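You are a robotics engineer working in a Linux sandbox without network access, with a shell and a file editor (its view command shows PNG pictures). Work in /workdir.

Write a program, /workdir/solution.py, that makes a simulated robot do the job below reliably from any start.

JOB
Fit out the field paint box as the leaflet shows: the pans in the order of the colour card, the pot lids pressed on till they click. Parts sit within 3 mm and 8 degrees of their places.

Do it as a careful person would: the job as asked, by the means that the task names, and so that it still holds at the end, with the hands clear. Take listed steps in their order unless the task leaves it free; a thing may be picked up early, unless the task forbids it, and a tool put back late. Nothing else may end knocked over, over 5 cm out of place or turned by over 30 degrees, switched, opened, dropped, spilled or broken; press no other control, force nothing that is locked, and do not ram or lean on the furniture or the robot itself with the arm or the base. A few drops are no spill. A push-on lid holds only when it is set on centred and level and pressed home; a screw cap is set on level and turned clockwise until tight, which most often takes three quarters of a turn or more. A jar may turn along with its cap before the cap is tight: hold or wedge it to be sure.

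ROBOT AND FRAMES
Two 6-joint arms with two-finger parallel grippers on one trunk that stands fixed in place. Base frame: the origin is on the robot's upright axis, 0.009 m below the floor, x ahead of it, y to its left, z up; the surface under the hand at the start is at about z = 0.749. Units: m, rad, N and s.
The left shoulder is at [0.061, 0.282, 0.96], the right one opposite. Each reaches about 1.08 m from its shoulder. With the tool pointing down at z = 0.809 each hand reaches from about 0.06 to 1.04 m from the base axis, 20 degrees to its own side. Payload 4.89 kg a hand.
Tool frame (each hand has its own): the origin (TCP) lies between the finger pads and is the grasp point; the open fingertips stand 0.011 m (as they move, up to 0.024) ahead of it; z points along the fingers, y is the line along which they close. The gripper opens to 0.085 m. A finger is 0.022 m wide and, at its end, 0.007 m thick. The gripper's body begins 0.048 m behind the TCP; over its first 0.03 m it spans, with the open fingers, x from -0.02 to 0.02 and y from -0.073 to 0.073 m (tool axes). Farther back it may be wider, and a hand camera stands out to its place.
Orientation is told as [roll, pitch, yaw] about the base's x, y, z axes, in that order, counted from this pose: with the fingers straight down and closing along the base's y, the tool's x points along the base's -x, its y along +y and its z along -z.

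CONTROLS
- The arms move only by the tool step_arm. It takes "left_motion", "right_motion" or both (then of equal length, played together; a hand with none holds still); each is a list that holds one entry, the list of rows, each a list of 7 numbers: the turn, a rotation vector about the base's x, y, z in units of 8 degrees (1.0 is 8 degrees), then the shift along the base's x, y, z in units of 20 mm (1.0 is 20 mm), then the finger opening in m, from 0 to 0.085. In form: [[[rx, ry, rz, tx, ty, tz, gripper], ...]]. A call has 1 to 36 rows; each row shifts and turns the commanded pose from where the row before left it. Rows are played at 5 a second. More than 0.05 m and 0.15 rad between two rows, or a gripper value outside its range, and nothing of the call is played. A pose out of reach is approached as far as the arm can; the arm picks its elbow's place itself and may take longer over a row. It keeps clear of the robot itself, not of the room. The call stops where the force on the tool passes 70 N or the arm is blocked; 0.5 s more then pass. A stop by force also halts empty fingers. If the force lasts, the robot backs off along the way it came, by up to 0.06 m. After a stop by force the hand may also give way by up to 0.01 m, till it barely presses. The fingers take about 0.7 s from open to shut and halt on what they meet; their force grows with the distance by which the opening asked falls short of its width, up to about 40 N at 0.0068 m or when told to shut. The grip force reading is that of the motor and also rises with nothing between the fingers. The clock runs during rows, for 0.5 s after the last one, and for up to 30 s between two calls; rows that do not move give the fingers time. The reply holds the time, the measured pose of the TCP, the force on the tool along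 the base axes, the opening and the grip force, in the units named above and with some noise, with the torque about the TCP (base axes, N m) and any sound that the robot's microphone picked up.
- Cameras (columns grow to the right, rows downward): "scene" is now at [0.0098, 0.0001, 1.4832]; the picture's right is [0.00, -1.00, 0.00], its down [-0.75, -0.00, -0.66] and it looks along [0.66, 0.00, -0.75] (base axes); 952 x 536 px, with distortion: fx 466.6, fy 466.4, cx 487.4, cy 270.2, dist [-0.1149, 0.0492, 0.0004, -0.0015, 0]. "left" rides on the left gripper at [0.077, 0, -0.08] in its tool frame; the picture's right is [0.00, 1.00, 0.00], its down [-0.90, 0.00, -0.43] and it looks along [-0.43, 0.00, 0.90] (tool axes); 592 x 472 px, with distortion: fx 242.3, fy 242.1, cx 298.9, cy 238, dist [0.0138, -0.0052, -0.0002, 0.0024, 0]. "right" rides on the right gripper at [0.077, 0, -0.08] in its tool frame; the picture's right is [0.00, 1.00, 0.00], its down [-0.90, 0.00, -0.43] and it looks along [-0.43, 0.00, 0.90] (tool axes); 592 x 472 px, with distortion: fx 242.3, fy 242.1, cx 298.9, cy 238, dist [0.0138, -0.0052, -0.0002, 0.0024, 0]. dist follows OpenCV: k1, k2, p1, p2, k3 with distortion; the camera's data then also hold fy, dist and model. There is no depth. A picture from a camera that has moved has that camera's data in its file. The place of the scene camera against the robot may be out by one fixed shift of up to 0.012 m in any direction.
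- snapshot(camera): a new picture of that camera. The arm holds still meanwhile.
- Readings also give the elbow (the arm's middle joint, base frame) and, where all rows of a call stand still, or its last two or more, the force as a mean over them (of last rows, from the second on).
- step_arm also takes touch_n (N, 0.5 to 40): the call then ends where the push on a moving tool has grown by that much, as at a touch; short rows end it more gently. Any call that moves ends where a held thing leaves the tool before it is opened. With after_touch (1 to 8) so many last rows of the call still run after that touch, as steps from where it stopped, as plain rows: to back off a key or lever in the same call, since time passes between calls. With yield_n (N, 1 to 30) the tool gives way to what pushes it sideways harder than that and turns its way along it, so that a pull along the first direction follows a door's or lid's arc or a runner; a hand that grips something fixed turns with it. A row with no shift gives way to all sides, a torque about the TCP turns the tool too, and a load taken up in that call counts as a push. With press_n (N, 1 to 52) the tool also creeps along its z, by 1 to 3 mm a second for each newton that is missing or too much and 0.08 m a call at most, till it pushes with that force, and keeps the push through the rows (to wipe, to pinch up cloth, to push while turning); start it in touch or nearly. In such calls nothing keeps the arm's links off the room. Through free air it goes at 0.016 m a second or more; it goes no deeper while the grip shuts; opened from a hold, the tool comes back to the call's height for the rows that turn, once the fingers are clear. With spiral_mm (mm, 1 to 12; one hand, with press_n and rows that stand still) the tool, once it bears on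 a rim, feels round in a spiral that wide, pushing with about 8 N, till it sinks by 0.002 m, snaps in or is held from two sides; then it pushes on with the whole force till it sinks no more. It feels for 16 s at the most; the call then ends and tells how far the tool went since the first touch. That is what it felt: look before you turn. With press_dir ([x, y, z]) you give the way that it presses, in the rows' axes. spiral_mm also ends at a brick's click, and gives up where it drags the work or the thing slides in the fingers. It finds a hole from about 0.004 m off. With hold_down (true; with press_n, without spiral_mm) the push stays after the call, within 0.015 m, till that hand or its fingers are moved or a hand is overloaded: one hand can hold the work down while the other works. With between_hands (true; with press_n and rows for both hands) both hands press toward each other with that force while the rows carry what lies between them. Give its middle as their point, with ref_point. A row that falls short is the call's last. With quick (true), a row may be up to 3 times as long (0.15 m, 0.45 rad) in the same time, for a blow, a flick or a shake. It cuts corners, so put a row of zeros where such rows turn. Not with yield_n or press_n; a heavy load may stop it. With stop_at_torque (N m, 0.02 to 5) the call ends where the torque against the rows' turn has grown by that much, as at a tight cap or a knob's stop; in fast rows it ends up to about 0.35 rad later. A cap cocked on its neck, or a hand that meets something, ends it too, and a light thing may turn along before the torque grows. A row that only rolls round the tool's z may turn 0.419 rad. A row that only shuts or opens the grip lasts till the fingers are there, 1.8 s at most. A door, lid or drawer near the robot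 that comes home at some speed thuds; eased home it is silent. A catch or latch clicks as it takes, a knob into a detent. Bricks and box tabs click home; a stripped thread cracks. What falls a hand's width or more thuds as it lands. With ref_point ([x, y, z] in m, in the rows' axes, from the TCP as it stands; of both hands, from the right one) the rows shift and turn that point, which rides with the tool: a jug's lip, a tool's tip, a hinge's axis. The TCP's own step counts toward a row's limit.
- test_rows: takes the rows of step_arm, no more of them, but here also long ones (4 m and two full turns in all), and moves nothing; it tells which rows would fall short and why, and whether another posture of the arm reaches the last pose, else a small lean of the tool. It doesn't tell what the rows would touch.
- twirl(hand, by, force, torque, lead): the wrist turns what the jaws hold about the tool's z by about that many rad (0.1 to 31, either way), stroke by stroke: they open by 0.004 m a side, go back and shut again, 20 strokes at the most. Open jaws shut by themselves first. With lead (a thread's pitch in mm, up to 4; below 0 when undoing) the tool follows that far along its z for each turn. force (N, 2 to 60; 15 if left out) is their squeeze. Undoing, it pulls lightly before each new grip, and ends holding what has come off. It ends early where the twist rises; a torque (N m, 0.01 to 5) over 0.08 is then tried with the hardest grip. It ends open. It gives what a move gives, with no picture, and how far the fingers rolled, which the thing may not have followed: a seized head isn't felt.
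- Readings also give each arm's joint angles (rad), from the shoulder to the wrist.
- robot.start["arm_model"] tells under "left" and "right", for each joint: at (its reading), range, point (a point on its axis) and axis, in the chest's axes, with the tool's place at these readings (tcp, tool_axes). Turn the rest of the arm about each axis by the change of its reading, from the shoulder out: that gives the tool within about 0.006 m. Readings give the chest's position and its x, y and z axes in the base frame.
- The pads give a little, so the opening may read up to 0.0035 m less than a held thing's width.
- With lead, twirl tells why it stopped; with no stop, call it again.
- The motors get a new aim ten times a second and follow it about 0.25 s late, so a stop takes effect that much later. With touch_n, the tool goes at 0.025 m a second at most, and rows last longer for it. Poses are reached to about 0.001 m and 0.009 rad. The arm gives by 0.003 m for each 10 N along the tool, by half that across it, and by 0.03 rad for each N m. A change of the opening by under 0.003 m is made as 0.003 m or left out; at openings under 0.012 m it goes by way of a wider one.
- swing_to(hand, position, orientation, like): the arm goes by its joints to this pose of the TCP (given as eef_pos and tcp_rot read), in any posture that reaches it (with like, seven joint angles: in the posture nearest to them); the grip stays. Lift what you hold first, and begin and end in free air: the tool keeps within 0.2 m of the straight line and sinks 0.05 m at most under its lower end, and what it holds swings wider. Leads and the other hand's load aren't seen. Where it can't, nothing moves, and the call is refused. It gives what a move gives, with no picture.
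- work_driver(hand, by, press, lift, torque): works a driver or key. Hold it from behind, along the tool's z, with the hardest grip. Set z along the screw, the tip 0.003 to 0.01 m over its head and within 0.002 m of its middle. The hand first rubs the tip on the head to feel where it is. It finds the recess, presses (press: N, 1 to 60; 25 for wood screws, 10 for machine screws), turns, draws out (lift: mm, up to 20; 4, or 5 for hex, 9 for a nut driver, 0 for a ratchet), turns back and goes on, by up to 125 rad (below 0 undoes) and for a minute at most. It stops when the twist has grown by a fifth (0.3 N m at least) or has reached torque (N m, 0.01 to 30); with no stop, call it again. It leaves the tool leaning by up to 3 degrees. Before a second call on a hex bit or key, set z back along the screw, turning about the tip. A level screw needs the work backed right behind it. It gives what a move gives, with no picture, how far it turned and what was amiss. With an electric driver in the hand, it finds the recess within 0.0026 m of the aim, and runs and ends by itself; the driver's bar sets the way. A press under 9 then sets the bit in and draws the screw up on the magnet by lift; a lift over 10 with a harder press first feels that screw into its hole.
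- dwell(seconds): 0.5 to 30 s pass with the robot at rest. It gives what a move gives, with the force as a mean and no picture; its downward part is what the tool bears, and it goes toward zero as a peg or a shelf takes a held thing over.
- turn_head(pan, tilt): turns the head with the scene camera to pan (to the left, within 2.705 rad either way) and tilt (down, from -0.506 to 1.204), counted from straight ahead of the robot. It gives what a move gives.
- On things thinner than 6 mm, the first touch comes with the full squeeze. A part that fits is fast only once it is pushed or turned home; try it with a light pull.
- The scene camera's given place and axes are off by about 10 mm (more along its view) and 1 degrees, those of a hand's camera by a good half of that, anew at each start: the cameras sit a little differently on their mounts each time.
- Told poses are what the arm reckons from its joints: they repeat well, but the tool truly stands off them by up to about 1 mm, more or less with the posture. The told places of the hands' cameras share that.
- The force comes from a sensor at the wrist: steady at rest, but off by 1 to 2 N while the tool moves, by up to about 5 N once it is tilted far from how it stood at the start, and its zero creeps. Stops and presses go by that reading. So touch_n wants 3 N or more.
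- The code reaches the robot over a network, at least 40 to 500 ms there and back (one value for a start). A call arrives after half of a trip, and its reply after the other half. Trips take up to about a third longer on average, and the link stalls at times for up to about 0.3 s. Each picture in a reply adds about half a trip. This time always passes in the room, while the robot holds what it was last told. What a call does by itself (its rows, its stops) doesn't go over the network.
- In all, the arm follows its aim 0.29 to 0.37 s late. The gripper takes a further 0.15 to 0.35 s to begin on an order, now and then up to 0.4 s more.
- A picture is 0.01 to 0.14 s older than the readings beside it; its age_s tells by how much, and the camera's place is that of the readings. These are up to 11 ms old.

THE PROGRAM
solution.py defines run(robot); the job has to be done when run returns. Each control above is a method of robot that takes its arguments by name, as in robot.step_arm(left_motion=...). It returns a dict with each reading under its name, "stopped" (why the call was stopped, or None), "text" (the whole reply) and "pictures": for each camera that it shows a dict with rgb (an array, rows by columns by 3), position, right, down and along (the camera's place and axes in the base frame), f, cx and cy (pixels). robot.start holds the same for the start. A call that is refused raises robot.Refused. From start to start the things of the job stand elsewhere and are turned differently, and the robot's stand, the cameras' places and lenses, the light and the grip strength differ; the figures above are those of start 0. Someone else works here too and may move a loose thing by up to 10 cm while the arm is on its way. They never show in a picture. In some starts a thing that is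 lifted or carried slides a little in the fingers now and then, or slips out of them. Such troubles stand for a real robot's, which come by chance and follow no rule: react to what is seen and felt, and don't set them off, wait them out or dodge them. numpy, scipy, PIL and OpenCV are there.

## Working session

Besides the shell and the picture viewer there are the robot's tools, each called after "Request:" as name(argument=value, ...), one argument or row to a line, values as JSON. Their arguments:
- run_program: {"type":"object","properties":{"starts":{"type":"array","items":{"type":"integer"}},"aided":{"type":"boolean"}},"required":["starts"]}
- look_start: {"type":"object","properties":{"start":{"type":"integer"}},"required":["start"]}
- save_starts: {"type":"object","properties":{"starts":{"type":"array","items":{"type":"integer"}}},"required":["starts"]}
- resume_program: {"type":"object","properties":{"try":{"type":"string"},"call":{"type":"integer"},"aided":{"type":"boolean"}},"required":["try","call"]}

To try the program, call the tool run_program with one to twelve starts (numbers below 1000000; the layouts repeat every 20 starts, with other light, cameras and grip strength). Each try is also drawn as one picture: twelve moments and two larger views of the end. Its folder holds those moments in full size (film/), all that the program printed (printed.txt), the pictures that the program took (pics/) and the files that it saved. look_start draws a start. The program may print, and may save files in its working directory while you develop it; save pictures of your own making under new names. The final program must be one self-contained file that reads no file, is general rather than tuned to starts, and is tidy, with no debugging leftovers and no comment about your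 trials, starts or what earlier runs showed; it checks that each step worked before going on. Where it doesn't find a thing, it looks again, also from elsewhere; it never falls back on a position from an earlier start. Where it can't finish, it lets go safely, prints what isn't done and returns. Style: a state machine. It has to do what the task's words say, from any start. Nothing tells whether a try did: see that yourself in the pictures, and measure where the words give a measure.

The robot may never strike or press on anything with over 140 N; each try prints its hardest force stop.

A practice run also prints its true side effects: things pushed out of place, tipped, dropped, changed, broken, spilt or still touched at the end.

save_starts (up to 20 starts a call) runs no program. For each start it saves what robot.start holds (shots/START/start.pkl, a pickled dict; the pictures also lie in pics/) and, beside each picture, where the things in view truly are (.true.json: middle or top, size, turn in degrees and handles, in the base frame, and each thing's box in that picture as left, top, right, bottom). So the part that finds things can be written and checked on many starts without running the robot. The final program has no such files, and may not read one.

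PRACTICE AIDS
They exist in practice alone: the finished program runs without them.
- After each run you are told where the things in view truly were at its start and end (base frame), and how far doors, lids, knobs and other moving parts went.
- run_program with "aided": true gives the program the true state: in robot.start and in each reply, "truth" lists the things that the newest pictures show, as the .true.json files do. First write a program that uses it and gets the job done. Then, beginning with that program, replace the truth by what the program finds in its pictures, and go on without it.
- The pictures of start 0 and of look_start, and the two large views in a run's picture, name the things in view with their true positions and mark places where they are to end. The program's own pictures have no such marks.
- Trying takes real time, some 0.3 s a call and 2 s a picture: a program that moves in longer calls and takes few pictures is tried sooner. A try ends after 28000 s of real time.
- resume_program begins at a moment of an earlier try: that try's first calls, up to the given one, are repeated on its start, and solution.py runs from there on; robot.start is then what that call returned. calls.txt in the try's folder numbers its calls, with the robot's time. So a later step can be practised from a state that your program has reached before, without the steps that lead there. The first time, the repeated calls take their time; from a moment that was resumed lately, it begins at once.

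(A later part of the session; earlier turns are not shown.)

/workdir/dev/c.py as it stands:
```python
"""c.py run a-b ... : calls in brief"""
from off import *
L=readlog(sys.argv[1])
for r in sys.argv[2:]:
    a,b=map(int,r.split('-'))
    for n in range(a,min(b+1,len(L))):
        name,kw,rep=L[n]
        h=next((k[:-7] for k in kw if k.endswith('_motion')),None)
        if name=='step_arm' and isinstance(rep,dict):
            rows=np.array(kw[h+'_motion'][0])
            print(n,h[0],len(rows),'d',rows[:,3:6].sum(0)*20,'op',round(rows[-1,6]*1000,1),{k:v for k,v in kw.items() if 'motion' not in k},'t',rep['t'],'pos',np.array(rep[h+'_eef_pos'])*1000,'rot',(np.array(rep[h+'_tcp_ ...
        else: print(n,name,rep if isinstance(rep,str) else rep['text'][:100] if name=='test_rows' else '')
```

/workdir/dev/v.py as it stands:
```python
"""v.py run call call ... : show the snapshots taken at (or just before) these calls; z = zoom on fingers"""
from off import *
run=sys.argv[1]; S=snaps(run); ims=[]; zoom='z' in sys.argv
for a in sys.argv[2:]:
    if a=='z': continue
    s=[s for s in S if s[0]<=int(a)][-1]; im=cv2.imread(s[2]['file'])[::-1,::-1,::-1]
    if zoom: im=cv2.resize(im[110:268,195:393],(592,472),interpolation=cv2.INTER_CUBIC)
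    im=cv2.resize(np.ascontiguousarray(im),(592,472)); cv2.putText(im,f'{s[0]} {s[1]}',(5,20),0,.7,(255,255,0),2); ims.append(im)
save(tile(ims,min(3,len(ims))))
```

View /workdir/tmp/a.png

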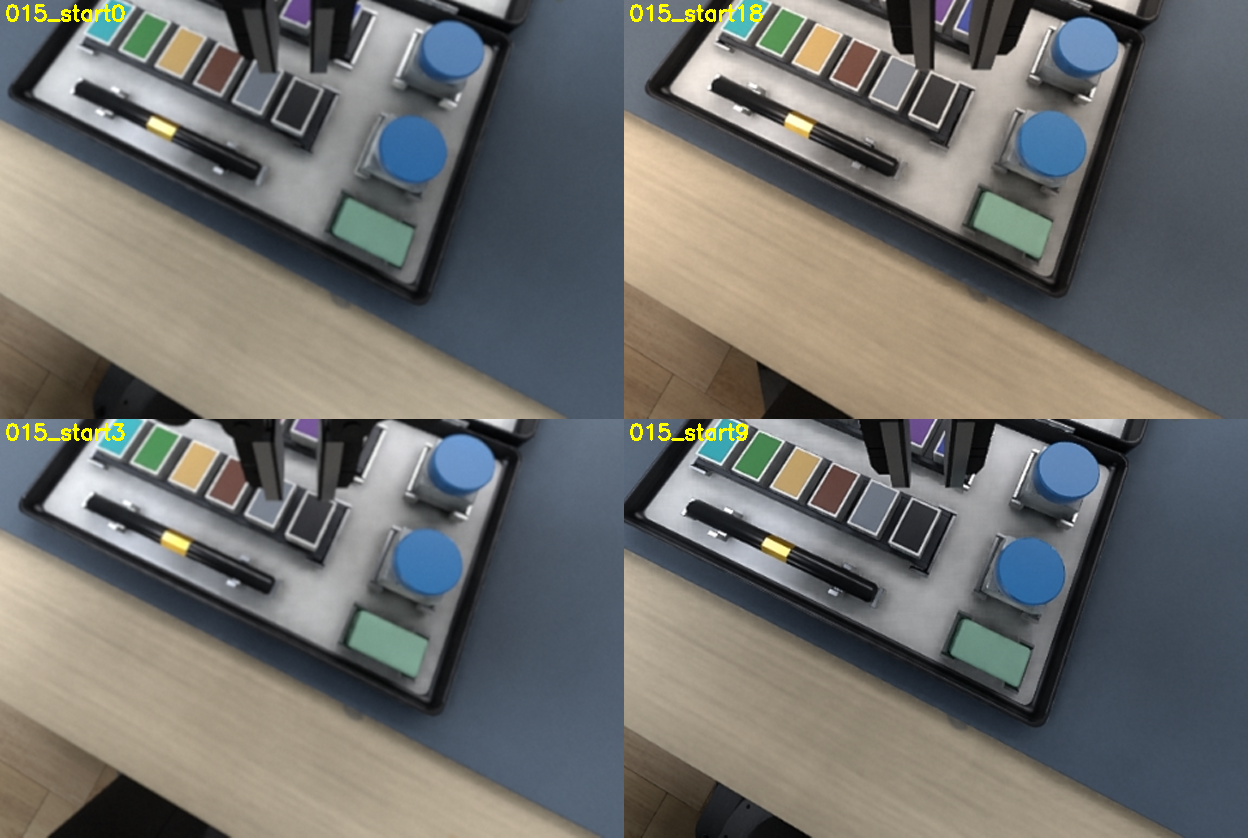

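```bash
cd /workdir/dev && (python3 c.py 015_start18 291-296 106-112 137-143; python3 c.py 015_start3 240-245 294-298 591-594 611-616; python3 c.py 015_start9 242-247) | cut -c1-220; python3 v.py 015_start18 z 105 110 136 141 534 556 586 592 598; cp ../tmp/a.png ../tmp/b.png
```

```text
291 l 13 d [  0.45  -0.5  -45.03] op 39.0 {'touch_n': 6} t 559.7 pos [298.7 267.9 775.1] rot [  0.    0.  -31.6] F [-0.4, -0.3, -0.4] w 39.2 0.0  
292 l 3 d [0. 0. 0.] op 26.0 {} t 561.8 pos [298.8 267.9 775.2] rot [  0.    0.  -31.6] F [-0.8, -0.3, -0.2] w 30.1 19.3  
293 l 5 d [ 0.    0.   49.35] op 26.0 {} t 563.9 pos [298.7 267.9 824.5] rot [  0.    0.  -31.6] F [-1.0, -0.1, -1.2] w 30.1 19.1  
294 test_rows every row is in reach
295 l 18 d [143.22 -81.61   0.03] op 26.0 {} t 567.8 pos [406.3 206.3 824.5] rot [ 0.3 -0.1 64.1] F [-1.4, -0.5, -0.6] w 26.2 0.1 row 13 (left hand): the held thing left the tool 
296 l 3 d [0. 0. 0.] op 34.0 {} t 569.9 pos [406.5 205.9 824.5] rot [ 0.3  0.  64. ] F [-1.4, -0.1, -0.7] w 34.3 0.1  
106 r 19 d [-67.49  -9.39 -48.15] op 28.0 {'touch_n': 6} t 196.4 pos [ 465.8 -357.6  769.3] rot [ 0.2 54.9  6.6] F [-0.2, 0.1, -1.1] w 28.0 0.1  
107 r 3 d [0. 0. 0.] op 15.0 {} t 198.4 pos [ 465.8 -357.6  769.3] rot [ 0.2 54.9  6.6] F [-0.1, 0.2, -1.1] w 18.9 18.7  
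108 r 5 d [ 0.    0.   49.96] op 15.0 {} t 200.5 pos [ 465.9 -357.7  819. ] rot [ 0.2 54.9  6.6] F [0.4, -0.3, -2.0] w 18.9 18.8  
109 r 26 d [163.27 134.62  15.5 ] op 15.0 {} t 206.8 pos [ 628.8 -223.3  833.6] rot [ -0.3 -35.2 -89.8] F [-1.0, -1.0, -1.1] w 18.9 18.7  
110 snapshot 
111 r 10 d [  0.05   5.28 -32.92] op 15.0 {'touch_n': 6} t 210.6 pos [ 629.  -218.1  800.4] rot [  0.3 -47.8 -90.2] F [-2.1, -0.8, -0.2] w 18.9 19.1  
112 r 17 d [ -0.03   0.1  -14.63] op 15.0 {'touch_n': 5} t 214.4 pos [ 628.8 -217.9  789.9] rot [  0.5 -48.1 -90.3] F [-1.2, -0.9, 0.6] w 18.9 18.7 row 15 (right hand): the force on the tool changed by as much as was ask
137 r 13 d [  0.02   0.4  -45.16] op 28.0 {'touch_n': 6} t 252.7 pos [ 629.8 -244.1  801.3] rot [  0.    0.  -90.4] F [-0.6, -0.5, -0.1] w 28.0 0.1  
138 r 3 d [0. 0. 0.] op 15.0 {} t 255.0 pos [ 629.8 -244.1  801.5] rot [  0.    0.  -90.4] F [-0.3, -0.4, -0.3] w 19.2 19.1  
139 r 5 d [ 0.    0.   42.22] op 15.0 {} t 257.1 pos [ 629.3 -244.2  844. ] rot [  0.    0.  -90.4] F [-0.3, -0.3, -1.0] w 19.2 20.1  
140 r 25 d [-0.39  3.39 -0.25] op 15.0 {} t 263.2 pos [ 629.3 -241.4  843.9] rot [ 0.  -0.1 89.9] F [-0.2, -1.5, -0.6] w 19.2 19.3  
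141 snapshot 
142 r 11 d [  0.2   16.76 -32.97] op 15.0 {'touch_n': 6} t 267.2 pos [ 629.5 -224.6  811.2] rot [-0.1 22.  89.7] F [-0.8, -0.9, -0.5] w 19.2 19.4  
143 r 18 d [ -0.09   0.17 -15.24] op 15.0 {'touch_n': 5} t 271.0 pos [ 629.1 -224.5  800.5] rot [-0.1 22.1 89.7] F [0.1, -1.6, 0.5] w 19.2 19.2 row 14 (right hand): the force on the tool changed by as much as was asked 
240 l 12 d [  0.12   0.2  -44.63] op 39.0 {'touch_n': 6} t 397.0 pos [454.7 230.8 782.2] rot [  0.1   0.  -82.9] F [-0.3, 0.0, 1.0] w 39.1 0.1  
241 l 3 d [0. 0. 0.] op 26.0 {} t 398.7 pos [454.8 230.8 782.2] rot [  0.1   0.  -82.9] F [-0.2, -0.2, 1.0] w 30.1 18.5  
242 l 5 d [ 0.   0.  40.6] op 26.0 {} t 400.4 pos [454.3 230.6 822.7] rot [  0.1   0.  -82.9] F [-0.9, -0.4, -0.2] w 30.1 18.4  
243 test_rows every row is in reach
244 l 25 d [ -35.45 -118.88    0.09] op 26.0 {} t 405.5 pos [423.  118.9 822.7] rot [-0.3 -0.1 85.2] F [-0.3, 0.1, 0.2] w 26.0 0.1 row 22 (left hand): the held thing left the tool 
245 l 3 d [0. 0. 0.] op 34.0 {} t 407.2 pos [422.8 118.7 822.7] rot [-0.3 -0.1 85.2] F [-0.3, 0.7, 0.3] w 34.1 0.1  
294 l 12 d [ -0.08 -26.28 -36.88] op 28.0 {'touch_n': 6} t 476.1 pos [595.5 254.3 792.5] rot [ -0.1 -35.1 -89.6] F [0.3, 0.1, 2.4] w 27.9 0.0  
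295 l 3 d [0. 0. 0.] op 15.0 {} t 477.9 pos [595.5 254.3 792.6] rot [ -0.2 -35.1 -89.6] F [0.4, 0.1, 2.0] w 18.9 18.2  
296 l 5 d [ 0.    0.   41.96] op 15.0 {} t 479.6 pos [595.6 254.4 835.3] rot [ -0.2 -35.1 -89.6] F [0.2, -0.2, 1.6] w 18.9 18.6  
297 l 19 d [-100.09  -58.04  -15.7 ] op 15.0 {} t 481.7 pos [553.  229.7 829. ] rot [  0.    3.6 -70.5] F [-0.1, -0.1, 0.5] w 14.3 0.1 row 8 (left hand): the held thing left the tool 
298 l 3 d [0. 0. 0.] op 23.0 {} t 483.4 pos [553.  229.6 828.9] rot [ -0.1   3.6 -70.5] F [0.0, -0.1, 0.5] w 23.6 0.1  
591 l 13 d [  0.03  -0.01 -45.01] op 47.0 {'touch_n': 6} t 1003.9 pos [504.7 287.8 781.9] rot [  0.1  -0.3 -43.3] F [-1.1, -0.4, 0.8] w 46.8 0.0  
592 l 3 d [0. 0. 0.] op 34.0 {} t 1005.6 pos [504.7 287.8 782.1] rot [  0.   -0.4 -43.3] F [-1.7, -0.2, 3.3] w 37.2 11.4  
593 l 5 d [ 0.    0.   49.12] op 34.0 {} t 1006.9 pos [504.2 288.  830.8] rot [ -0.2  -0.1 -43.3] F [-0.5, -0.6, 0.0] w 33.5 0.1 row 5 (left hand): the held thing left the tool 
594 l 3 d [0. 0. 0.] op 42.0 {} t 1008.2 pos [504.2 288.  830.8] rot [ -0.2  -0.1 -43.3] F [-0.7, -0.6, 0.0] w 41.5 0.1  
611 l 13 d [  0.31   0.21 -45.32] op 47.0 {'touch_n': 6} t 1028.6 pos [504.3 288.2 781.3] rot [  0.    0.1 -43.2] F [-0.6, -0.9, 1.4] w 46.8 0.0  
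612 l 3 d [0. 0. 0.] op 34.0 {} t 1030.4 pos [504.3 288.3 781.6] rot [  0.    0.1 -43.2] F [-1.0, -0.8, 1.2] w 37.2 10.8  
613 l 5 d [ 0.    0.   48.87] op 34.0 {} t 1032.1 pos [504.3 288.3 830.1] rot [  0.    0.1 -43.2] F [-0.7, -0.8, 0.1] w 37.2 11.6  
614 test_rows every row is in reach
615 l 18 d [-106.8  -375.27    0.13] op 34.0 {} t 1033.7 pos [477.  194.4 830. ] rot [  0.2   0.  -31. ] F [-1.3, -0.3, 0.7] w 33.5 0.1 row 5 (left hand): the held thing left the tool 
616 l 3 d [0. 0. 0.] op 42.0 {} t 1035.5 pos [477.  194.3 830.2] rot [  0.1  -0.1 -31. ] F [-0.9, -0.4, 0.8] w 41.5 0.1  
242 r 13 d [ 16.8   -1.39 -42.75] op 39.0 {'touch_n': 6} t 426.8 pos [ 482.4 -244.6  766.6] rot [-21.   -0.4  81. ] F [-0.7, 0.1, 1.3] w 39.1 0.1  
243 r 3 d [0. 0. 0.] op 26.0 {} t 428.7 pos [ 482.4 -244.6  766.6] rot [-21.   -0.4  81. ] F [-0.8, 0.1, 1.4] w 30.0 20.1  
244 r 5 d [ 0.    0.   49.06] op 26.0 {} t 430.6 pos [ 482.2 -244.6  816.2] rot [-21.   -0.4  81. ] F [-1.1, 0.9, 0.6] w 30.0 20.5  
245 test_rows every row is in reach
246 r 12 d [178.36 162.16  -3.6 ] op 26.0 {} t 433.6 pos [655.  -87.3 812.4] rot [-0.4  0.2 86.2] F [-1.0, -0.2, 0.7] w 26.4 0.1 row 10 (right hand): the held thing left the tool 
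247 r 3 d [0. 0. 0.] op 34.0 {} t 435.3 pos [655.  -87.2 812.2] rot [-0.5  0.1 86.2] F [-1.0, 0.2, 0.6] w 34.4 0.1  
```

View /workdir/tmp/b.png

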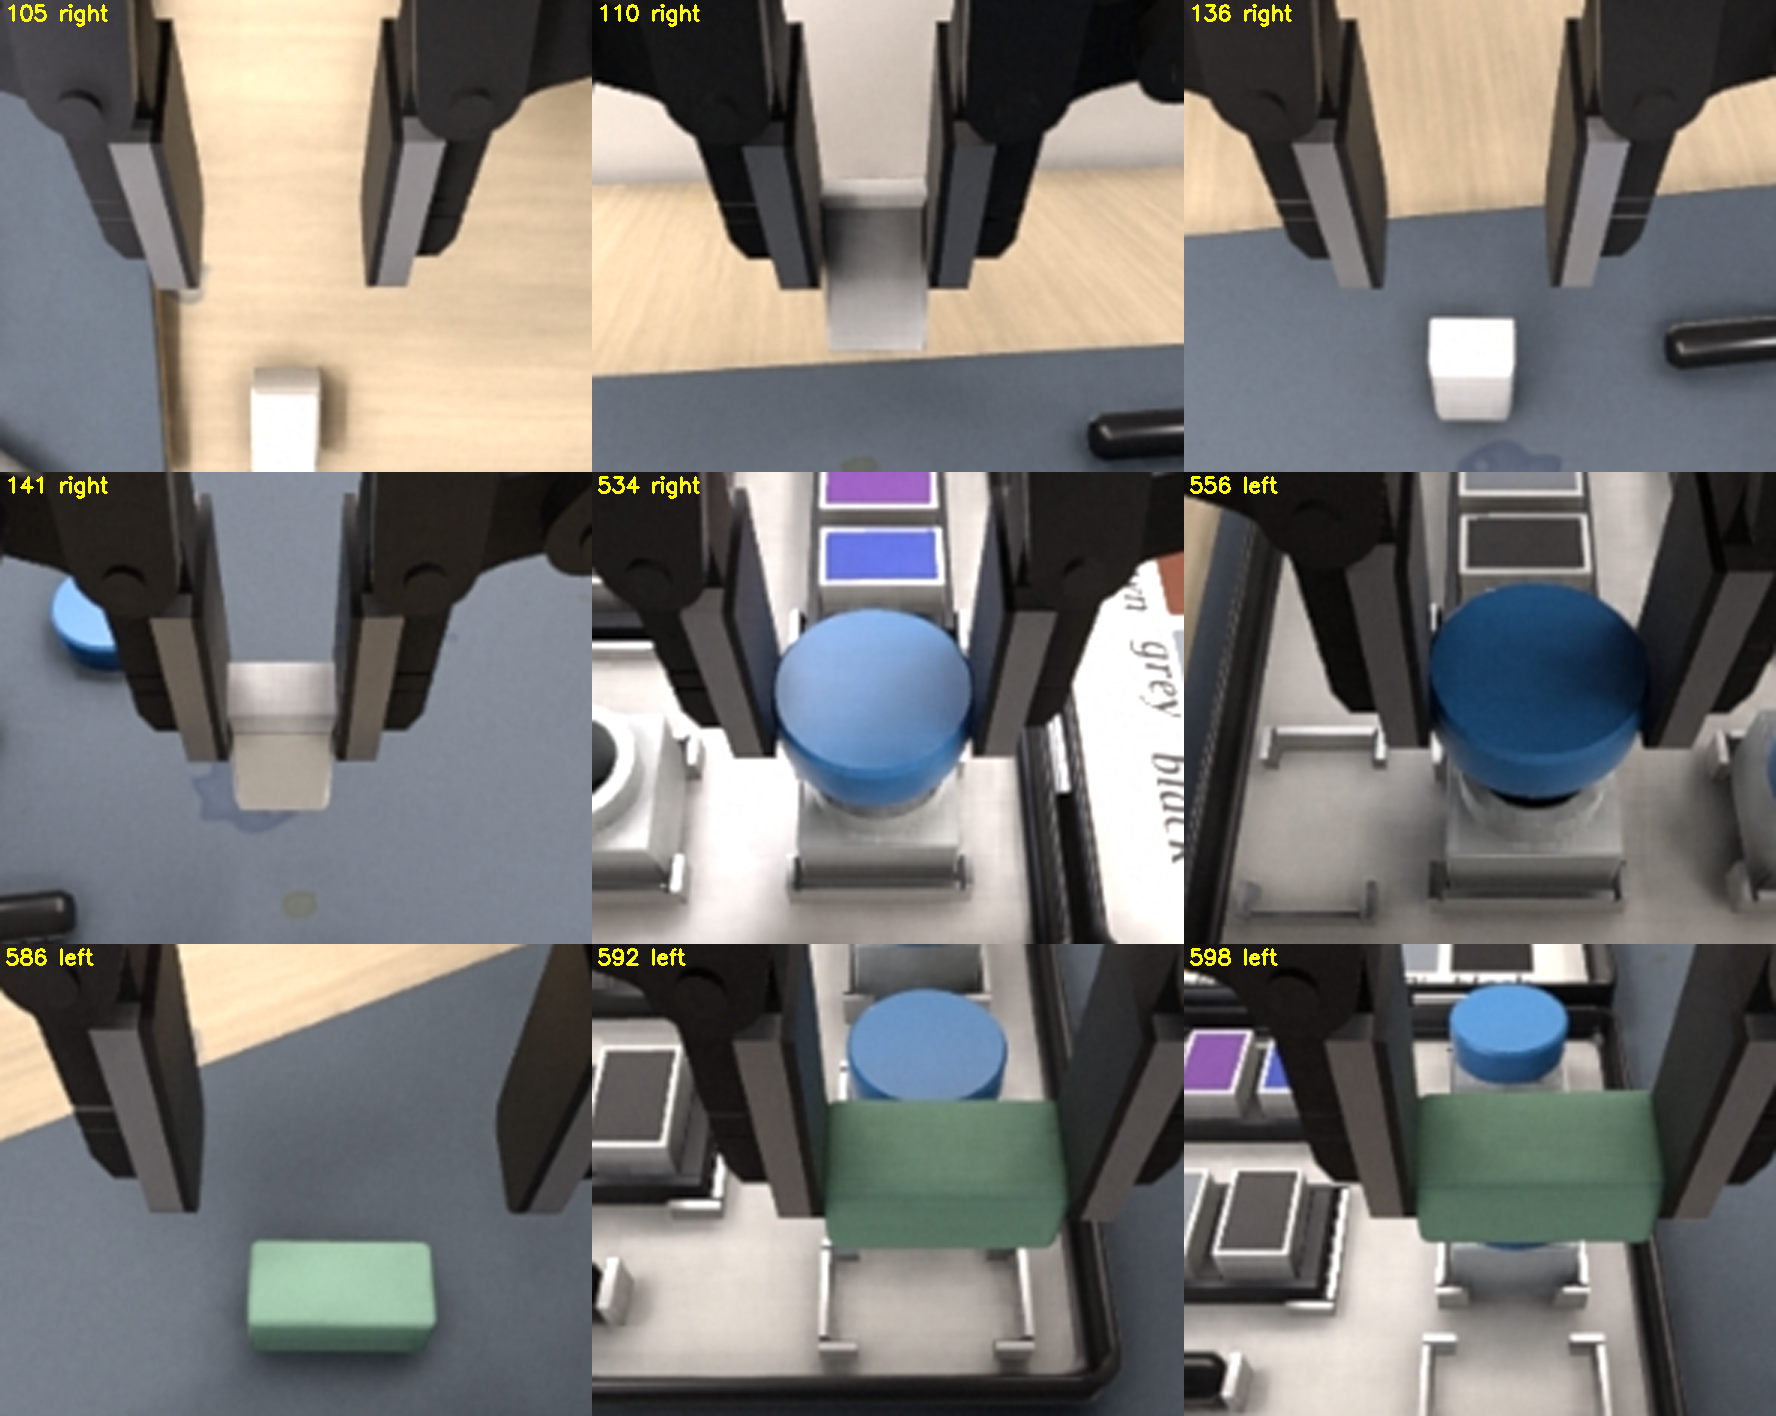

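```bash
cd /workdir && wc -l src/*.py && cat build.sh && cat src/a_head.py src/b_shapes.py src/c_parts.py
```

```text
   86 src/a_head.py
   72 src/b_shapes.py
  120 src/c_parts.py
  176 src/d_view.py
   57 src/e_find.py
  258 src/e_room.py
  164 src/f_arm.py
  101 src/g_plan.py
  499 src/h_job.py
 1533 total
#!/bin/bash
# dev build: build.sh [maxcalls];  final: build.sh final
cd /workdir
if [ "$1" = final ]; then cat src/[a-z]_*.py | grep -v 'note("' > solution.py
else (cat src/[a-z]_*.py dev/log.py; echo "_MAXCALLS=${1:-1500}; _MAXSETBACKS=${2:-6}") > solution.py; fi
python3 -c "import ast;ast.parse(open('/workdir/solution.py').read())"; wc -l solution.py
"""Fits out the field paint box as its leaflet shows."""

import itertools
from collections import Counter
from copy import copy
from dataclasses import dataclass, field
from enum import Enum, auto
from functools import cache, cached_property

import cv2
import numpy as np
from scipy.optimize import least_squares, linear_sum_assignment
from scipy.spatial.transform import Rotation

MM = 0.001
DEG = np.pi / 180
X, Y, Z = np.eye(3)


# ---------------------------------------------------------------- poses (4 x 4 matrices)

def frame(rotation=np.eye(3), position=(0, 0, 0)):
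    pose = np.eye(4)
    pose[:3, :3], pose[:3, 3] = rotation, position
    return pose


def shift(x=0.0, y=0.0, z=0.0):
    return frame(position=(x, y, z))


def turn(x=0.0, y=0.0, z=0.0):
    return frame(Rotation.from_euler("xyz", [x, y, z]).as_matrix())


def twist(step):
    """The pose for a shift and a rotation vector, six numbers in all."""
    return frame(Rotation.from_rotvec(step[3:]).as_matrix(), step[:3])


def untwist(pose):
    return np.r_[pose[:3, 3], Rotation.from_matrix(pose[:3, :3]).as_rotvec()]


def inverse(pose):
    return frame(pose[:3, :3].T, -pose[:3, :3].T @ pose[:3, 3])


def carry(pose, points):
    return np.asarray(points) @ pose[:3, :3].T + pose[:3, 3]


def unit(vectors):
    return vectors / np.maximum(np.linalg.norm(vectors, axis=-1, keepdims=True), 1e-12)


def distance(a, b):
    return float(np.linalg.norm(a[:3, 3] - b[:3, 3]))


def angle(a, b):
    return float(np.arccos(np.clip((np.trace(a[:3, :3].T @ b[:3, :3]) - 1) / 2, -1, 1)))


def tilt(pose):
    return float(np.arccos(np.clip(pose[2, 2], -1, 1)))


def heading(pose):
    """The yaw of a pose, taken from its y axis."""
    return float(np.arctan2(-pose[0, 1], pose[1, 1]))


def squared(pose, direction):
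    """The pose, turned about its origin till its nearest axis lies along direction."""
    along = direction @ pose[:3, :3]
    k = np.argmax(abs(along))
    cross = np.cross(pose[:3, k] * np.sign(along[k]), direction)
    swing = Rotation.from_rotvec(unit(cross) * np.arcsin(np.linalg.norm(cross)))
    return frame(swing.as_matrix() @ pose[:3, :3], pose[:3, 3])


def corners(low, high):
    return np.array(list(itertools.product(*zip(low, high))), float)


# ---------------------------------------------------------------- edge models
# An edge model is a table with one row for each sample point of an edge. The columns:
POINT, TANGENT, FACE_A, FACE_B = (slice(i, i + 3) for i in (0, 3, 6, 9))
LENGTH = 12    # of the piece of edge that the point stands for
CONTRAST = 13  # 1: darker inside the outline than outside, -1: lighter, 0: not known
ROUNDED = 14   # 1: on a round surface, so seen only as a silhouette


def line(start, end, face_a, face_b, contrast=0, rounded=0, spacing=3.0):
    """Samples of a straight edge between two faces. Lengths are given in mm."""
    start, end = np.array(start, float), np.array(end, float)
    length = np.linalg.norm(end - start)
    count = max(1, round(length / spacing) - 1)
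    return np.array([np.r_[(start + share * (end - start)) * MM, unit(end - start), face_a, face_b,
                           length / count * MM, contrast, rounded]
                     for share in np.arange(1, count + 1) / (count + 1)])


def rectangle(centre, size_x, size_y, contrast=0, spacing=3.0):
    """An outline drawn on a face that looks up."""
    points = centre + np.array([[1, 1, 0], [-1, 1, 0], [-1, -1, 0], [1, -1, 0]]) * [size_x, size_y, 0] / 2
    return np.vstack([line(points[i - 1], points[i], Z, Z, contrast, spacing=spacing) for i in range(4)])


def block(size, foot=(0, 0), centre=(0, 0, 0), contrast=0, spacing=3.0):
    """A block whose foot may be chamfered, by (width, height)."""
    half, edges = np.array(size) / 2, []
    for out in (X, Y, -X, -Y):
        along = np.cross(Z, out)
        top, knee, sole = ([centre + (out + end * along) * (half - inset) + z * Z for end in (-1, 1)]
                           for inset, z in ((0, half[2]), (0, foot[1] - half[2]), (foot[0], -half[2])))
        edges += [line(*top, Z, out, contrast, spacing=spacing), line(top[1], knee[1], out, along, spacing=spacing)]
        slope = unit(out * foot[1] - Z * foot[0]) if any(foot) else out
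        edges += [line(*sole, slope, -Z, spacing=spacing), line(*knee, out, slope, rounded=1, spacing=spacing)]
    return np.vstack(edges)


def spoke(bearing):
    return np.array([np.cos(bearing), np.sin(bearing), 0])


def circle(diameter, z, face=Z, contrast=0):
    """A cylinder's rim, or with a contrast the mouth of a hole."""
    count = round(diameter)
    return np.array([np.r_[(out * diameter / 2 + z * Z) * MM, np.cross(Z, out), face, face if contrast else out,
                           np.pi * diameter / count * MM, contrast, 0]
                     for out in map(spoke, np.arange(count) * 2 * np.pi / count)])


def barrel(diameter, low, high, facets=24, contrast=0):
    """The silhouette of a cylinder's side."""
    half = np.pi / facets
    return np.vstack([line(spoke(b) * diameter / 2 + low * Z, spoke(b) * diameter / 2 + high * Z,
                           spoke(b - half), spoke(b + half), contrast, rounded=1)
                      for b in np.arange(facets) * 2 * half])


def laid_along_y(edges):
    edges = edges.copy()
    for columns in (POINT, TANGENT, FACE_A, FACE_B):
        edges[:, columns] = np.roll(edges[:, columns], -1, axis=1)
    return edges


def facing(edges, eye):
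    """Which samples are seen from eye, a point (or several) in the model's frame."""
    sight = unit(eye[..., None, :] - edges[:, POINT])
    a, b = (sight * edges[:, FACE_A]).sum(-1), (sight * edges[:, FACE_B]).sum(-1)
    front, back = np.maximum(a, b), np.minimum(a, b)
    return (front > 0) & ((back <= 0) | (back > 0.12) & (edges[:, ROUNDED] == 0))


# ---------------------------------------------------------------- the box and its parts (sizes in mm)
# The box's frame lies in the middle of the tray's floor, with x toward the open lid.

PATCHES = np.array([(167.3 + 27.32 * row, 1.0 + 37.22 * (2.5 - column), -1.6)
                    for row in (1, -1) for column in range(6)])
CARD_EDGES = np.vstack([rectangle(patch, 35.3, 32.7, contrast=1, spacing=8) for patch in PATCHES])
FLOOR_EDGES = np.vstack([line(-inward * half - along * reach, -inward * half + along * reach, inward, inward, spacing=8)
                         for axis, half, along, reach in ((X, 77.3, Y, 120), (Y, 128.3, X, 70))
                         for inward in (axis, -axis)])
BOX_EDGES = np.vstack([CARD_EDGES, FLOOR_EDGES])
BOX = (-84, -135, -6.3), (253, 135, 10)
BOX_SLABS = [((-84, -135, -9), (253, 135, 0)), ((-84, 128, -9), (253, 135, 10)), ((-84, -135, -9), (253, -128, 10)),
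             ((-84, -135, -9), (-77, 135, 10)), ((77, -135, -9), (92, 135, 10)), ((246, -135, -9), (253, 135, 10))]

MAT_ON_BOX = shift(80 * MM, 0, -6.3 * MM)
MAT = (-180, -410, -9), (180, 410, 0)
MAT_TINT = np.array([0.42, 0.48, 0.52])
TABLE = (-262, -700, -50), (600, 700, -9)
ELBOW_ROOM = 555 * MM  # to either side of the mat's middle


class Kind:
    """What one kind of part is like. Its frame lies in its middle, and the fingers close along its x."""

    def __init__(self, name, size, edges, skin, tint, bite, squash=0.0, hollow=0.0, period=180, rests=((0, 0),)):
        self.name, self.size, self.edges = name, np.array(size) * MM, np.vstack(edges)
        self.skin, self.tint = np.array(skin) * MM, tint  # where its colour shows, and that colour
        self.bite = bite * MM                             # how far down its sides the fingers go
        self.squash = squash * MM                         # how far each pad sinks into it
        self.hollow = hollow * MM                         # how far another part can sink into its top
        self.period = period * DEG                        # the turn about z after which it looks the same
        self.rests = [turn(x * DEG, y * DEG) for x, y in rests]
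        self.corners = corners(-self.size / 2, self.size / 2)

    def depth(self, pose):
        """How far the part reaches below its middle."""
        return -float((self.edges[:, POINT] @ pose[2, :3]).min())

    def upper_edges(self, pose):
        """The edges that stand clear of the shadow on the ground."""
        up = squared(pose, Z)[2, :3]
        edges = self.edges if self is BRUSH else self.edges[self.edges[:, POINT] @ up > 0]
        if self is PAN:  # its white upper face is lighter than anything beside it
            outline = edges[:, POINT] @ up > abs(self.size @ up) / 2 - 0.1 * MM
            outline &= (edges[:, ROUNDED] == 0) & (edges[:, CONTRAST] <= 0)
            edges[outline, CONTRAST] = -np.sign(np.cross(edges[outline, POINT], edges[outline, TANGENT]) @ up)
        return edges

    def twin(self, pose, like):
        """Of the poses in which the part looks the same, the one nearest to like."""
        if self is BRUSH:
            up = like[:3, 2] @ pose[:3, :3]
            pose = pose @ turn(y=np.arctan2(up[0], up[2]))
        local = inverse(pose) @ like
        yaw = np.arctan2(local[1, 0] - local[0, 1], local[0, 0] + local[1, 1])
        return pose @ turn(z=round(yaw / self.period) * self.period)

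    def settled(self, pose):
        """The pose without a tilt that is too slight to be true."""
        if self is BRUSH:
            pose = self.twin(pose, np.eye(4))
        level = squared(pose, Z)
        return level if abs(self.corners @ (pose - level)[2, :3]).max() < 1.5 * MM else pose

    def top_edges(self, pose):
        edges = self.upper_edges(pose)
        return edges[facing(edges, squared(pose, Z)[2, :3] + 0.01)]


def ring(diameter, z):
    return np.array([spoke(bearing) * diameter / 2 + z * Z for bearing in np.arange(12) * np.pi / 6])


ANY_FACE = ((0, 0), (180, 0), (90, 0), (-90, 0), (0, 90), (0, -90))
POCKETS = [np.array([0, 26 * (2.5 - i), 4]) for i in range(6)]
RAIL = Kind("rail", (37, 160, 8),
            [block((37, 160, 8), spacing=5)] + [rectangle(pocket, 31.1, 20.1, 1, 5) for pocket in POCKETS],
            [(0, y, 4) for y in range(-52, 53, 26)], (0.40, 0.43, 0.43), bite=6, hollow=4.5)
PAN = Kind("pan", (30, 19, 14), [block((30, 19, 14), (1.2, 3.5), contrast=-1), rectangle((0, 0, 7), 27.3, 16.2, 1)],
           ring(9, 7), None, bite=7, rests=ANY_FACE)
POT = Kind("pot", (32, 32, 28),
           [block((32, 32, 21), (1.2, 3), (0, 0, -3.5)), circle(27, 14), circle(20.5, 14, contrast=1)],
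           ring(23.7, 14), (1.10, 1.15, 1.10), bite=17, hollow=8.5, period=90, rests=ANY_FACE[:4])
LID = Kind("lid", (33, 33, 11), [circle(33, 5.5), circle(33, -5.5, -Z), circle(27, -5.5, -Z, 1), barrel(33, -5, 5)],
           ring(20, 5.5), (0.36, 0.72, 0.99), bite=8.5, period=1, rests=ANY_FACE[:4])
BRUSH = Kind("brush", (11, 122, 11),
             [laid_along_y(edges) for edges in
              (circle(9, -61, -Z), barrel(10.8, -58, -9, 12, 1), circle(11, -8, -Z), barrel(11, -8, 8, 12),
               circle(11, 8), barrel(10.8, 9, 58, 12, 1), circle(9, 61))],
             [(0, y, 0) for y in (-2, -1, 0, 1, 2)], (0.73, 0.57, 0.14), bite=9)
ERASER = Kind("eraser", (38, 20, 14), [block((38, 19.8, 14), (1.2, 3))], ring(10, 3), (0.71, 0.93, 0.79),
              bite=7, squash=1, rests=ANY_FACE[:4])
KINDS = (RAIL, BRUSH, POT, LID, ERASER, PAN)


@dataclass(eq=False)
class Seat:
    """A part's place: on the part in the carrier's seat, or else on the tray's floor."""
    name: str
    kind: Kind
    middle: tuple
    carrier: "Seat" = None
    patch: int = None
    yaw: float = 0.0

    @property
    def pose(self):
        """In the box's frame."""
        base = self.carrier.pose if self.carrier else np.eye(4)
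        return base @ shift(*np.multiply(self.middle, MM)) @ turn(z=self.yaw)


RAILS = [Seat("far rail", RAIL, (45.3, 33.8, 4)), Seat("near rail", RAIL, (-15.7, 33.8, 4))]
PANS = [Seat(f"pan {i + 1} of the card", PAN, POCKETS[i % 6] + 2 * Z, RAILS[i // 6], i) for i in range(12)]
POTS = [Seat("far pot", POT, (45.3, -96, 14)), Seat("near pot", POT, (-15.7, -96, 14))]
LIDS = [Seat(f"lid of the {pot.name}", LID, (0, 0, 11.1), pot) for pot in POTS]
SEATS = RAILS + PANS + POTS + LIDS + [Seat("brush", BRUSH, (-60, 34, 9)),
                                      Seat("eraser", ERASER, (-60, -96, 7), yaw=-90 * DEG)]
```

```bash
cd /workdir && cat src/d_view.py src/e_find.py
```

```text
# ---------------------------------------------------------------- pictures

def distinctness(slope):
    """0 for the relative slope of wood grain or a soft shadow, 1 for that of a thing's edge."""
    return np.clip((slope - 0.018) / 0.04, 0, 1)


class View:
    """A picture with the pose and the lens of its camera."""
    DIRECTIONS = 12
    BLACK = 25  # added to brightness in ratios, against the grain in the dark

    def __init__(self, picture, correction=np.eye(4)):
        self.rgb = np.asarray(picture["rgb"], np.float32)
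        self.smooth = cv2.GaussianBlur(self.rgb, (0, 0), 0.6)
        axes = np.array([picture["right"], picture["down"], picture["along"]], float).T
        self.told = frame(Rotation.from_matrix(axes).as_matrix(), picture["position"])
        self.pose = self.told @ correction
        self.focal = np.array([picture["f"], picture.get("fy", picture["f"])])
        self.middle = np.array([picture["cx"], picture["cy"]])
        self.lens = np.array(picture.get("dist", np.zeros(5)), float)
        self.whole = np.pad(np.ones(np.subtract(self.rgb.shape[:2], 8), np.uint8), 4)
        self.clear = self.whole  # 1 where nothing is in the way

    @property
    def eye(self):
        return self.pose[:3, 3]

    def project(self, points):
        local = (np.asarray(points) - self.eye) @ self.pose[:3, :3]
        flat = local[..., :2] / np.maximum(local[..., 2:], 1e-3)
        x, y = flat[..., 0], flat[..., 1]
        k1, k2, p1, p2, k3 = self.lens
        r = np.minimum(x * x + y * y, 3.0)
        radial = 1 + r * (k1 + r * (k2 + r * k3)) + 2 * (p1 * y.clip(-2, 2) + p2 * x.clip(-2, 2))
        return np.stack([x * radial + p2 * r, y * radial + p1 * r], -1) * self.focal + self.middle

    def cast(self, pixels, height):
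        """The points at this height that the pixels show."""
        matrix = np.array([[self.focal[0], 0, self.middle[0]], [0, self.focal[1], self.middle[1]], [0, 0, 1]])
        flat = cv2.undistortPoints(np.array(pixels, float).reshape(-1, 1, 2), matrix, self.lens)[:, 0]
        rays = np.c_[flat, np.ones(len(flat))] @ self.pose[:3, :3].T
        return self.eye + rays * (height - self.eye[2]) / rays[:, 2:]

    def masked(self, clear):
        view = copy(self)
        view.clear = clear
        return view

    def unmasked(self):
        return self.masked(self.whole)

    def behind(self, bodies, margin=2):
        """This view without what the convex bodies with these corners hide."""
        clear = self.clear.copy()
        for body in bodies:
            hull = cv2.convexHull(self.project(body).clip(-9999, 9999).round().astype(np.int32))
            cv2.fillConvexPoly(clear, hull, 0)
            cv2.polylines(clear, [hull], True, 0, 2 * margin + 1)
        return self.masked(clear)

    def shows(self, pixels):
        limit = np.array(self.clear.shape[::-1]) - 1
        index = np.clip(pixels.round(), 0, limit).astype(int)
        return self.clear[index[..., 1], index[..., 0]] > 0

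    def sample(self, pixels, image=None):
        pixels = pixels.astype(np.float32)
        return cv2.remap(self.rgb if image is None else image, pixels[..., 0], pixels[..., 1],
                         cv2.INTER_CUBIC, borderMode=cv2.BORDER_REPLICATE)

    def colour(self, points, least):
        """The median colour at these points, or None if too few of them show."""
        pixels = self.project(points)
        seen = self.shows(pixels)
        return np.median(self.sample(pixels[None, seen])[0], axis=0) if seen.sum() >= least else None

    @cached_property
    def nearness(self):
        """For each direction, a map that is 100 on distinct edges across it and falls off beside them."""
        dx, dy = (cv2.Sobel(self.smooth, -1, *order, scale=1 / 8) / (self.smooth + self.BLACK)
                  for order in ((1, 0), (0, 1)))
        channel = np.argmax(dx * dx + dy * dy, axis=2)[..., None]
        dx, dy = (np.take_along_axis(d, channel, 2)[..., 0] for d in (dx, dy))
        crests = cv2.Canny((dx * 1000).astype(np.int16), (dy * 1000).astype(np.int16), 15, 15, L2gradient=True)
        strength = 100 * distinctness(np.hypot(dx, dy)) * (crests > 0)
        bearing, maps = np.arctan2(dy, dx), []
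        for k in range(self.DIRECTIONS):
            layer = (strength * (abs(np.cos(bearing - k * np.pi / self.DIRECTIONS)) > 0.94)).astype(np.uint8)
            for shape in (cv2.MORPH_CROSS, cv2.MORPH_RECT) * 2:
                layer = np.maximum(layer, cv2.subtract(cv2.dilate(layer, cv2.getStructuringElement(shape, (3, 3))), 22))
            maps.append(layer)
        return np.array(maps)

    def trace(self, points, tangents):
        """Where edge samples show: pixels, normals in the picture, and pixels per metre of edge."""
        pixels = self.project(points)
        along = (self.project(points + tangents * 1e-4) - pixels) / 1e-4
        return pixels, unit(along)[..., ::-1] * [-1, 1], np.linalg.norm(along, axis=-1)

    def edges_beside(self, pixels, normals, contrast, reach):
        """How far along each normal the picture has an edge, and how distinct that is."""
        steps = np.arange(-np.ceil(reach) - 1, np.ceil(reach) + 1.1, 0.5)
        across = pixels[:, None] + normals[:, None] * steps[:, None]
        aside = (normals[:, ::-1] * [1, -1])[:, None]
        strips = [self.sample(across + k * aside, self.smooth) for k in (-1.5, -0.5, 0.5, 1.5)]
        profile = sum(strips) / 4
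        slope = profile[:, 2:] - profile[:, :-2]
        slant = (strips[2] + strips[3] - strips[0] - strips[1])[:, 2:-2] / 4
        strength = np.linalg.norm(slope, axis=2)
        before, here, after = strength[:, :-2], strength[:, 1:-1], strength[:, 2:]
        peak = (here >= before) & (here > after) & (here > 1.7 * np.linalg.norm(slant, axis=2))
        peak &= slope[:, 1:-1].sum(2) * contrast[:, None] >= 0
        distinct = peak * distinctness((abs(slope[:, 1:-1]) / (profile[:, 2:-2] + self.BLACK)).max(2))
        place = steps[2:-2] + 0.25 * (before - after) / np.minimum(before - 2 * here + after, -1e-6)
        merit = distinct * np.sqrt(here) * np.exp(-0.7 * (steps[2:-2] / reach) ** 2)
        best = np.arange(len(pixels)), merit.argmax(1)
        return np.where(merit[best] > 0, place[best], 0), distinct[best]


@dataclass
class Match:
    """The samples of a model that a view shows, and the edges found near them."""
    points: np.ndarray
    pixels: np.ndarray
    normals: np.ndarray
    lengths: np.ndarray
    offsets: np.ndarray
    distinct: np.ndarray

    def misses(self, view, pose):
        """How far, in pixels, the model at this pose lies from the edges that were found."""
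        moved = view.project(carry(pose, self.points)) - self.pixels
        return ((moved * self.normals).sum(1) - self.offsets)[self.distinct > 0.1]


def match(edges, pose, view, reach):
    eye = carry(inverse(pose), view.eye)
    edges = edges[facing(edges, eye)]
    a_shows, b_shows = (((eye - edges[:, POINT]) * edges[:, face]).sum(1) > 0 for face in (FACE_A, FACE_B))
    edges[(edges[:, ROUNDED] > 0) & b_shows, CONTRAST] *= -1
    crease = a_shows & b_shows & (edges[:, FACE_A] != edges[:, FACE_B]).any(1)
    edges[crease, LENGTH] *= 0.4  # the light may leave both of its faces equally bright
    pixels, normals, scale = view.trace(carry(pose, edges[:, POINT]), edges[:, TANGENT] @ pose[:3, :3].T)
    seen = view.shows(pixels)
    edges, pixels, normals = edges[seen], pixels[seen], normals[seen]
    found = view.edges_beside(pixels, normals, edges[:, CONTRAST], reach) if seen.any() else np.zeros((2, 0))
    return Match(edges[:, POINT], pixels, normals, scale[seen] * edges[:, LENGTH], *found)


def fit(edges, guess, views, slack, reaches=(4, 2.5, 1.5, 1.5)):
    """Moves a model onto the edges in the views. slack is the guess's doubt along and about its axes."""
    step = np.zeros(6)
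    for reach in reaches:
        pose = guess @ twist(step)
        matches = [(view, match(edges, pose, view, reach)) for view in views]
        trials = [pose] + [guess @ twist(step + nudge) for nudge in np.eye(6) * 1e-5]
        miss, *nudged = [np.concatenate([m.misses(view, trial) for view, m in matches]) for trial in trials]
        jacobian = (np.array(nudged) - miss).T / 1e-5
        prior, change = np.diag(1 / np.square(slack)), np.zeros(6)
        for scale in (reach, reach / 2, reach / 3):
            weight = 1 / (1 + ((miss + jacobian @ change) / scale) ** 2)
            change = -np.linalg.solve(jacobian.T * weight @ jacobian + prior,
                                      jacobian.T * weight @ miss + prior @ step)
        step = step + change
    return guess @ twist(step)


def agreement(edges, pose, views):
    """The share of a model's edges that the views bear out, and those edges' length in pixels."""
    matches = [match(edges, pose, view, 1.5) for view in views]
    total = sum(m.lengths.sum() for m in matches)
    borne_out = sum(m.lengths * m.distinct @ np.clip(1.8 - abs(m.offsets), 0, 1) for m in matches)
    return float(borne_out / max(total, 1)), float(total)


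# ---------------------------------------------------------------- finding the box

def grid(low, high, step):
    """Points (rows along x, columns along y) in the plane z = 0."""
    x, y = np.meshgrid(np.arange(low[0], high[0], step), np.arange(low[1], high[1], step), indexing="ij")
    return np.stack([x, y, 0 * x], -1)


def inside(points, centre, half):
    return (abs(points[..., :2] - np.asarray(centre)[:2]) < half).all(-1)


def spot_box(view, near, span, heights, yaws, seated):
    """Finds the open box by its white tray and its card, within span of the pose near; or gives None."""
    step = 4
    plan = grid((-108, -160), (280, 160), step)
    drawing = np.where(inside(plan, (84, 0), (168, 135)), 0.0, 0.3).astype(np.float32)
    drawing[inside(plan, (0, 0), (77, 128)) | inside(plan, (169, 0), (77, 128))] = 1
    for patch in PATCHES:
        drawing[inside(plan, patch, (18, 16))] = 0.25
    for seat in seated:
        drawing[inside(carry(inverse(seat.pose), plan * MM), (0, 0), seat.kind.size[:2] / 2)] = 0.3
    area = grid(plan[0, 0] - span / MM, plan[-1, -1] + span / MM, step) * MM
    whiteness = cv2.GaussianBlur(view.rgb.min(2), (0, 0), 1)
    best, pose = 0.55, None
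    for height, yaw in itertools.product(heights, yaws):
        plane = near @ shift(z=height) @ turn(z=yaw)
        seen = view.sample(view.project(carry(plane, area)), whiteness)
        _, likeness, _, (column, row) = cv2.minMaxLoc(cv2.matchTemplate(seen, drawing, cv2.TM_CCOEFF_NORMED))
        if likeness > best:
            best, pose = likeness, plane @ shift(*area[row, column] - plan[0, 0] * MM)
    if pose is None:
        return None
    pose = fit(BOX_EDGES, pose, [view], [0.02, 0.02, 0.02, 0.01, 0.01, 0.1], (4, 4, 2.5, 1.5))
    return pose if agreement(BOX_EDGES, pose, [view])[0] > 0.6 else None


def calibrate(views, boxes):
    """Finds how a hand camera truly sits from views of the box, each with the box's pose as it shows there.

    Returns the camera's correction and the box's pose, or None if the views do not agree."""
    matches = [match(BOX_EDGES, box, view, 1.5) for view, box in zip(views, boxes)]
    guess = squared(boxes[0], Z)

    def unpack(values):
        return twist(values[:6] * 1e-3), guess @ shift(*values[6:9] * MM) @ turn(z=values[9] * 1e-3)

    def misses(values):
        correction, box = unpack(values)
        for view in views:
            view.pose = view.told @ correction
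        return np.concatenate([m.misses(view, box) for view, m in zip(views, matches)] + [values[:6] / 10])

    values = least_squares(misses, np.zeros(10), loss="soft_l1", f_scale=0.4).x
    return unpack(values) if np.percentile(abs(misses(values)), 85) < 1.5 else None
```

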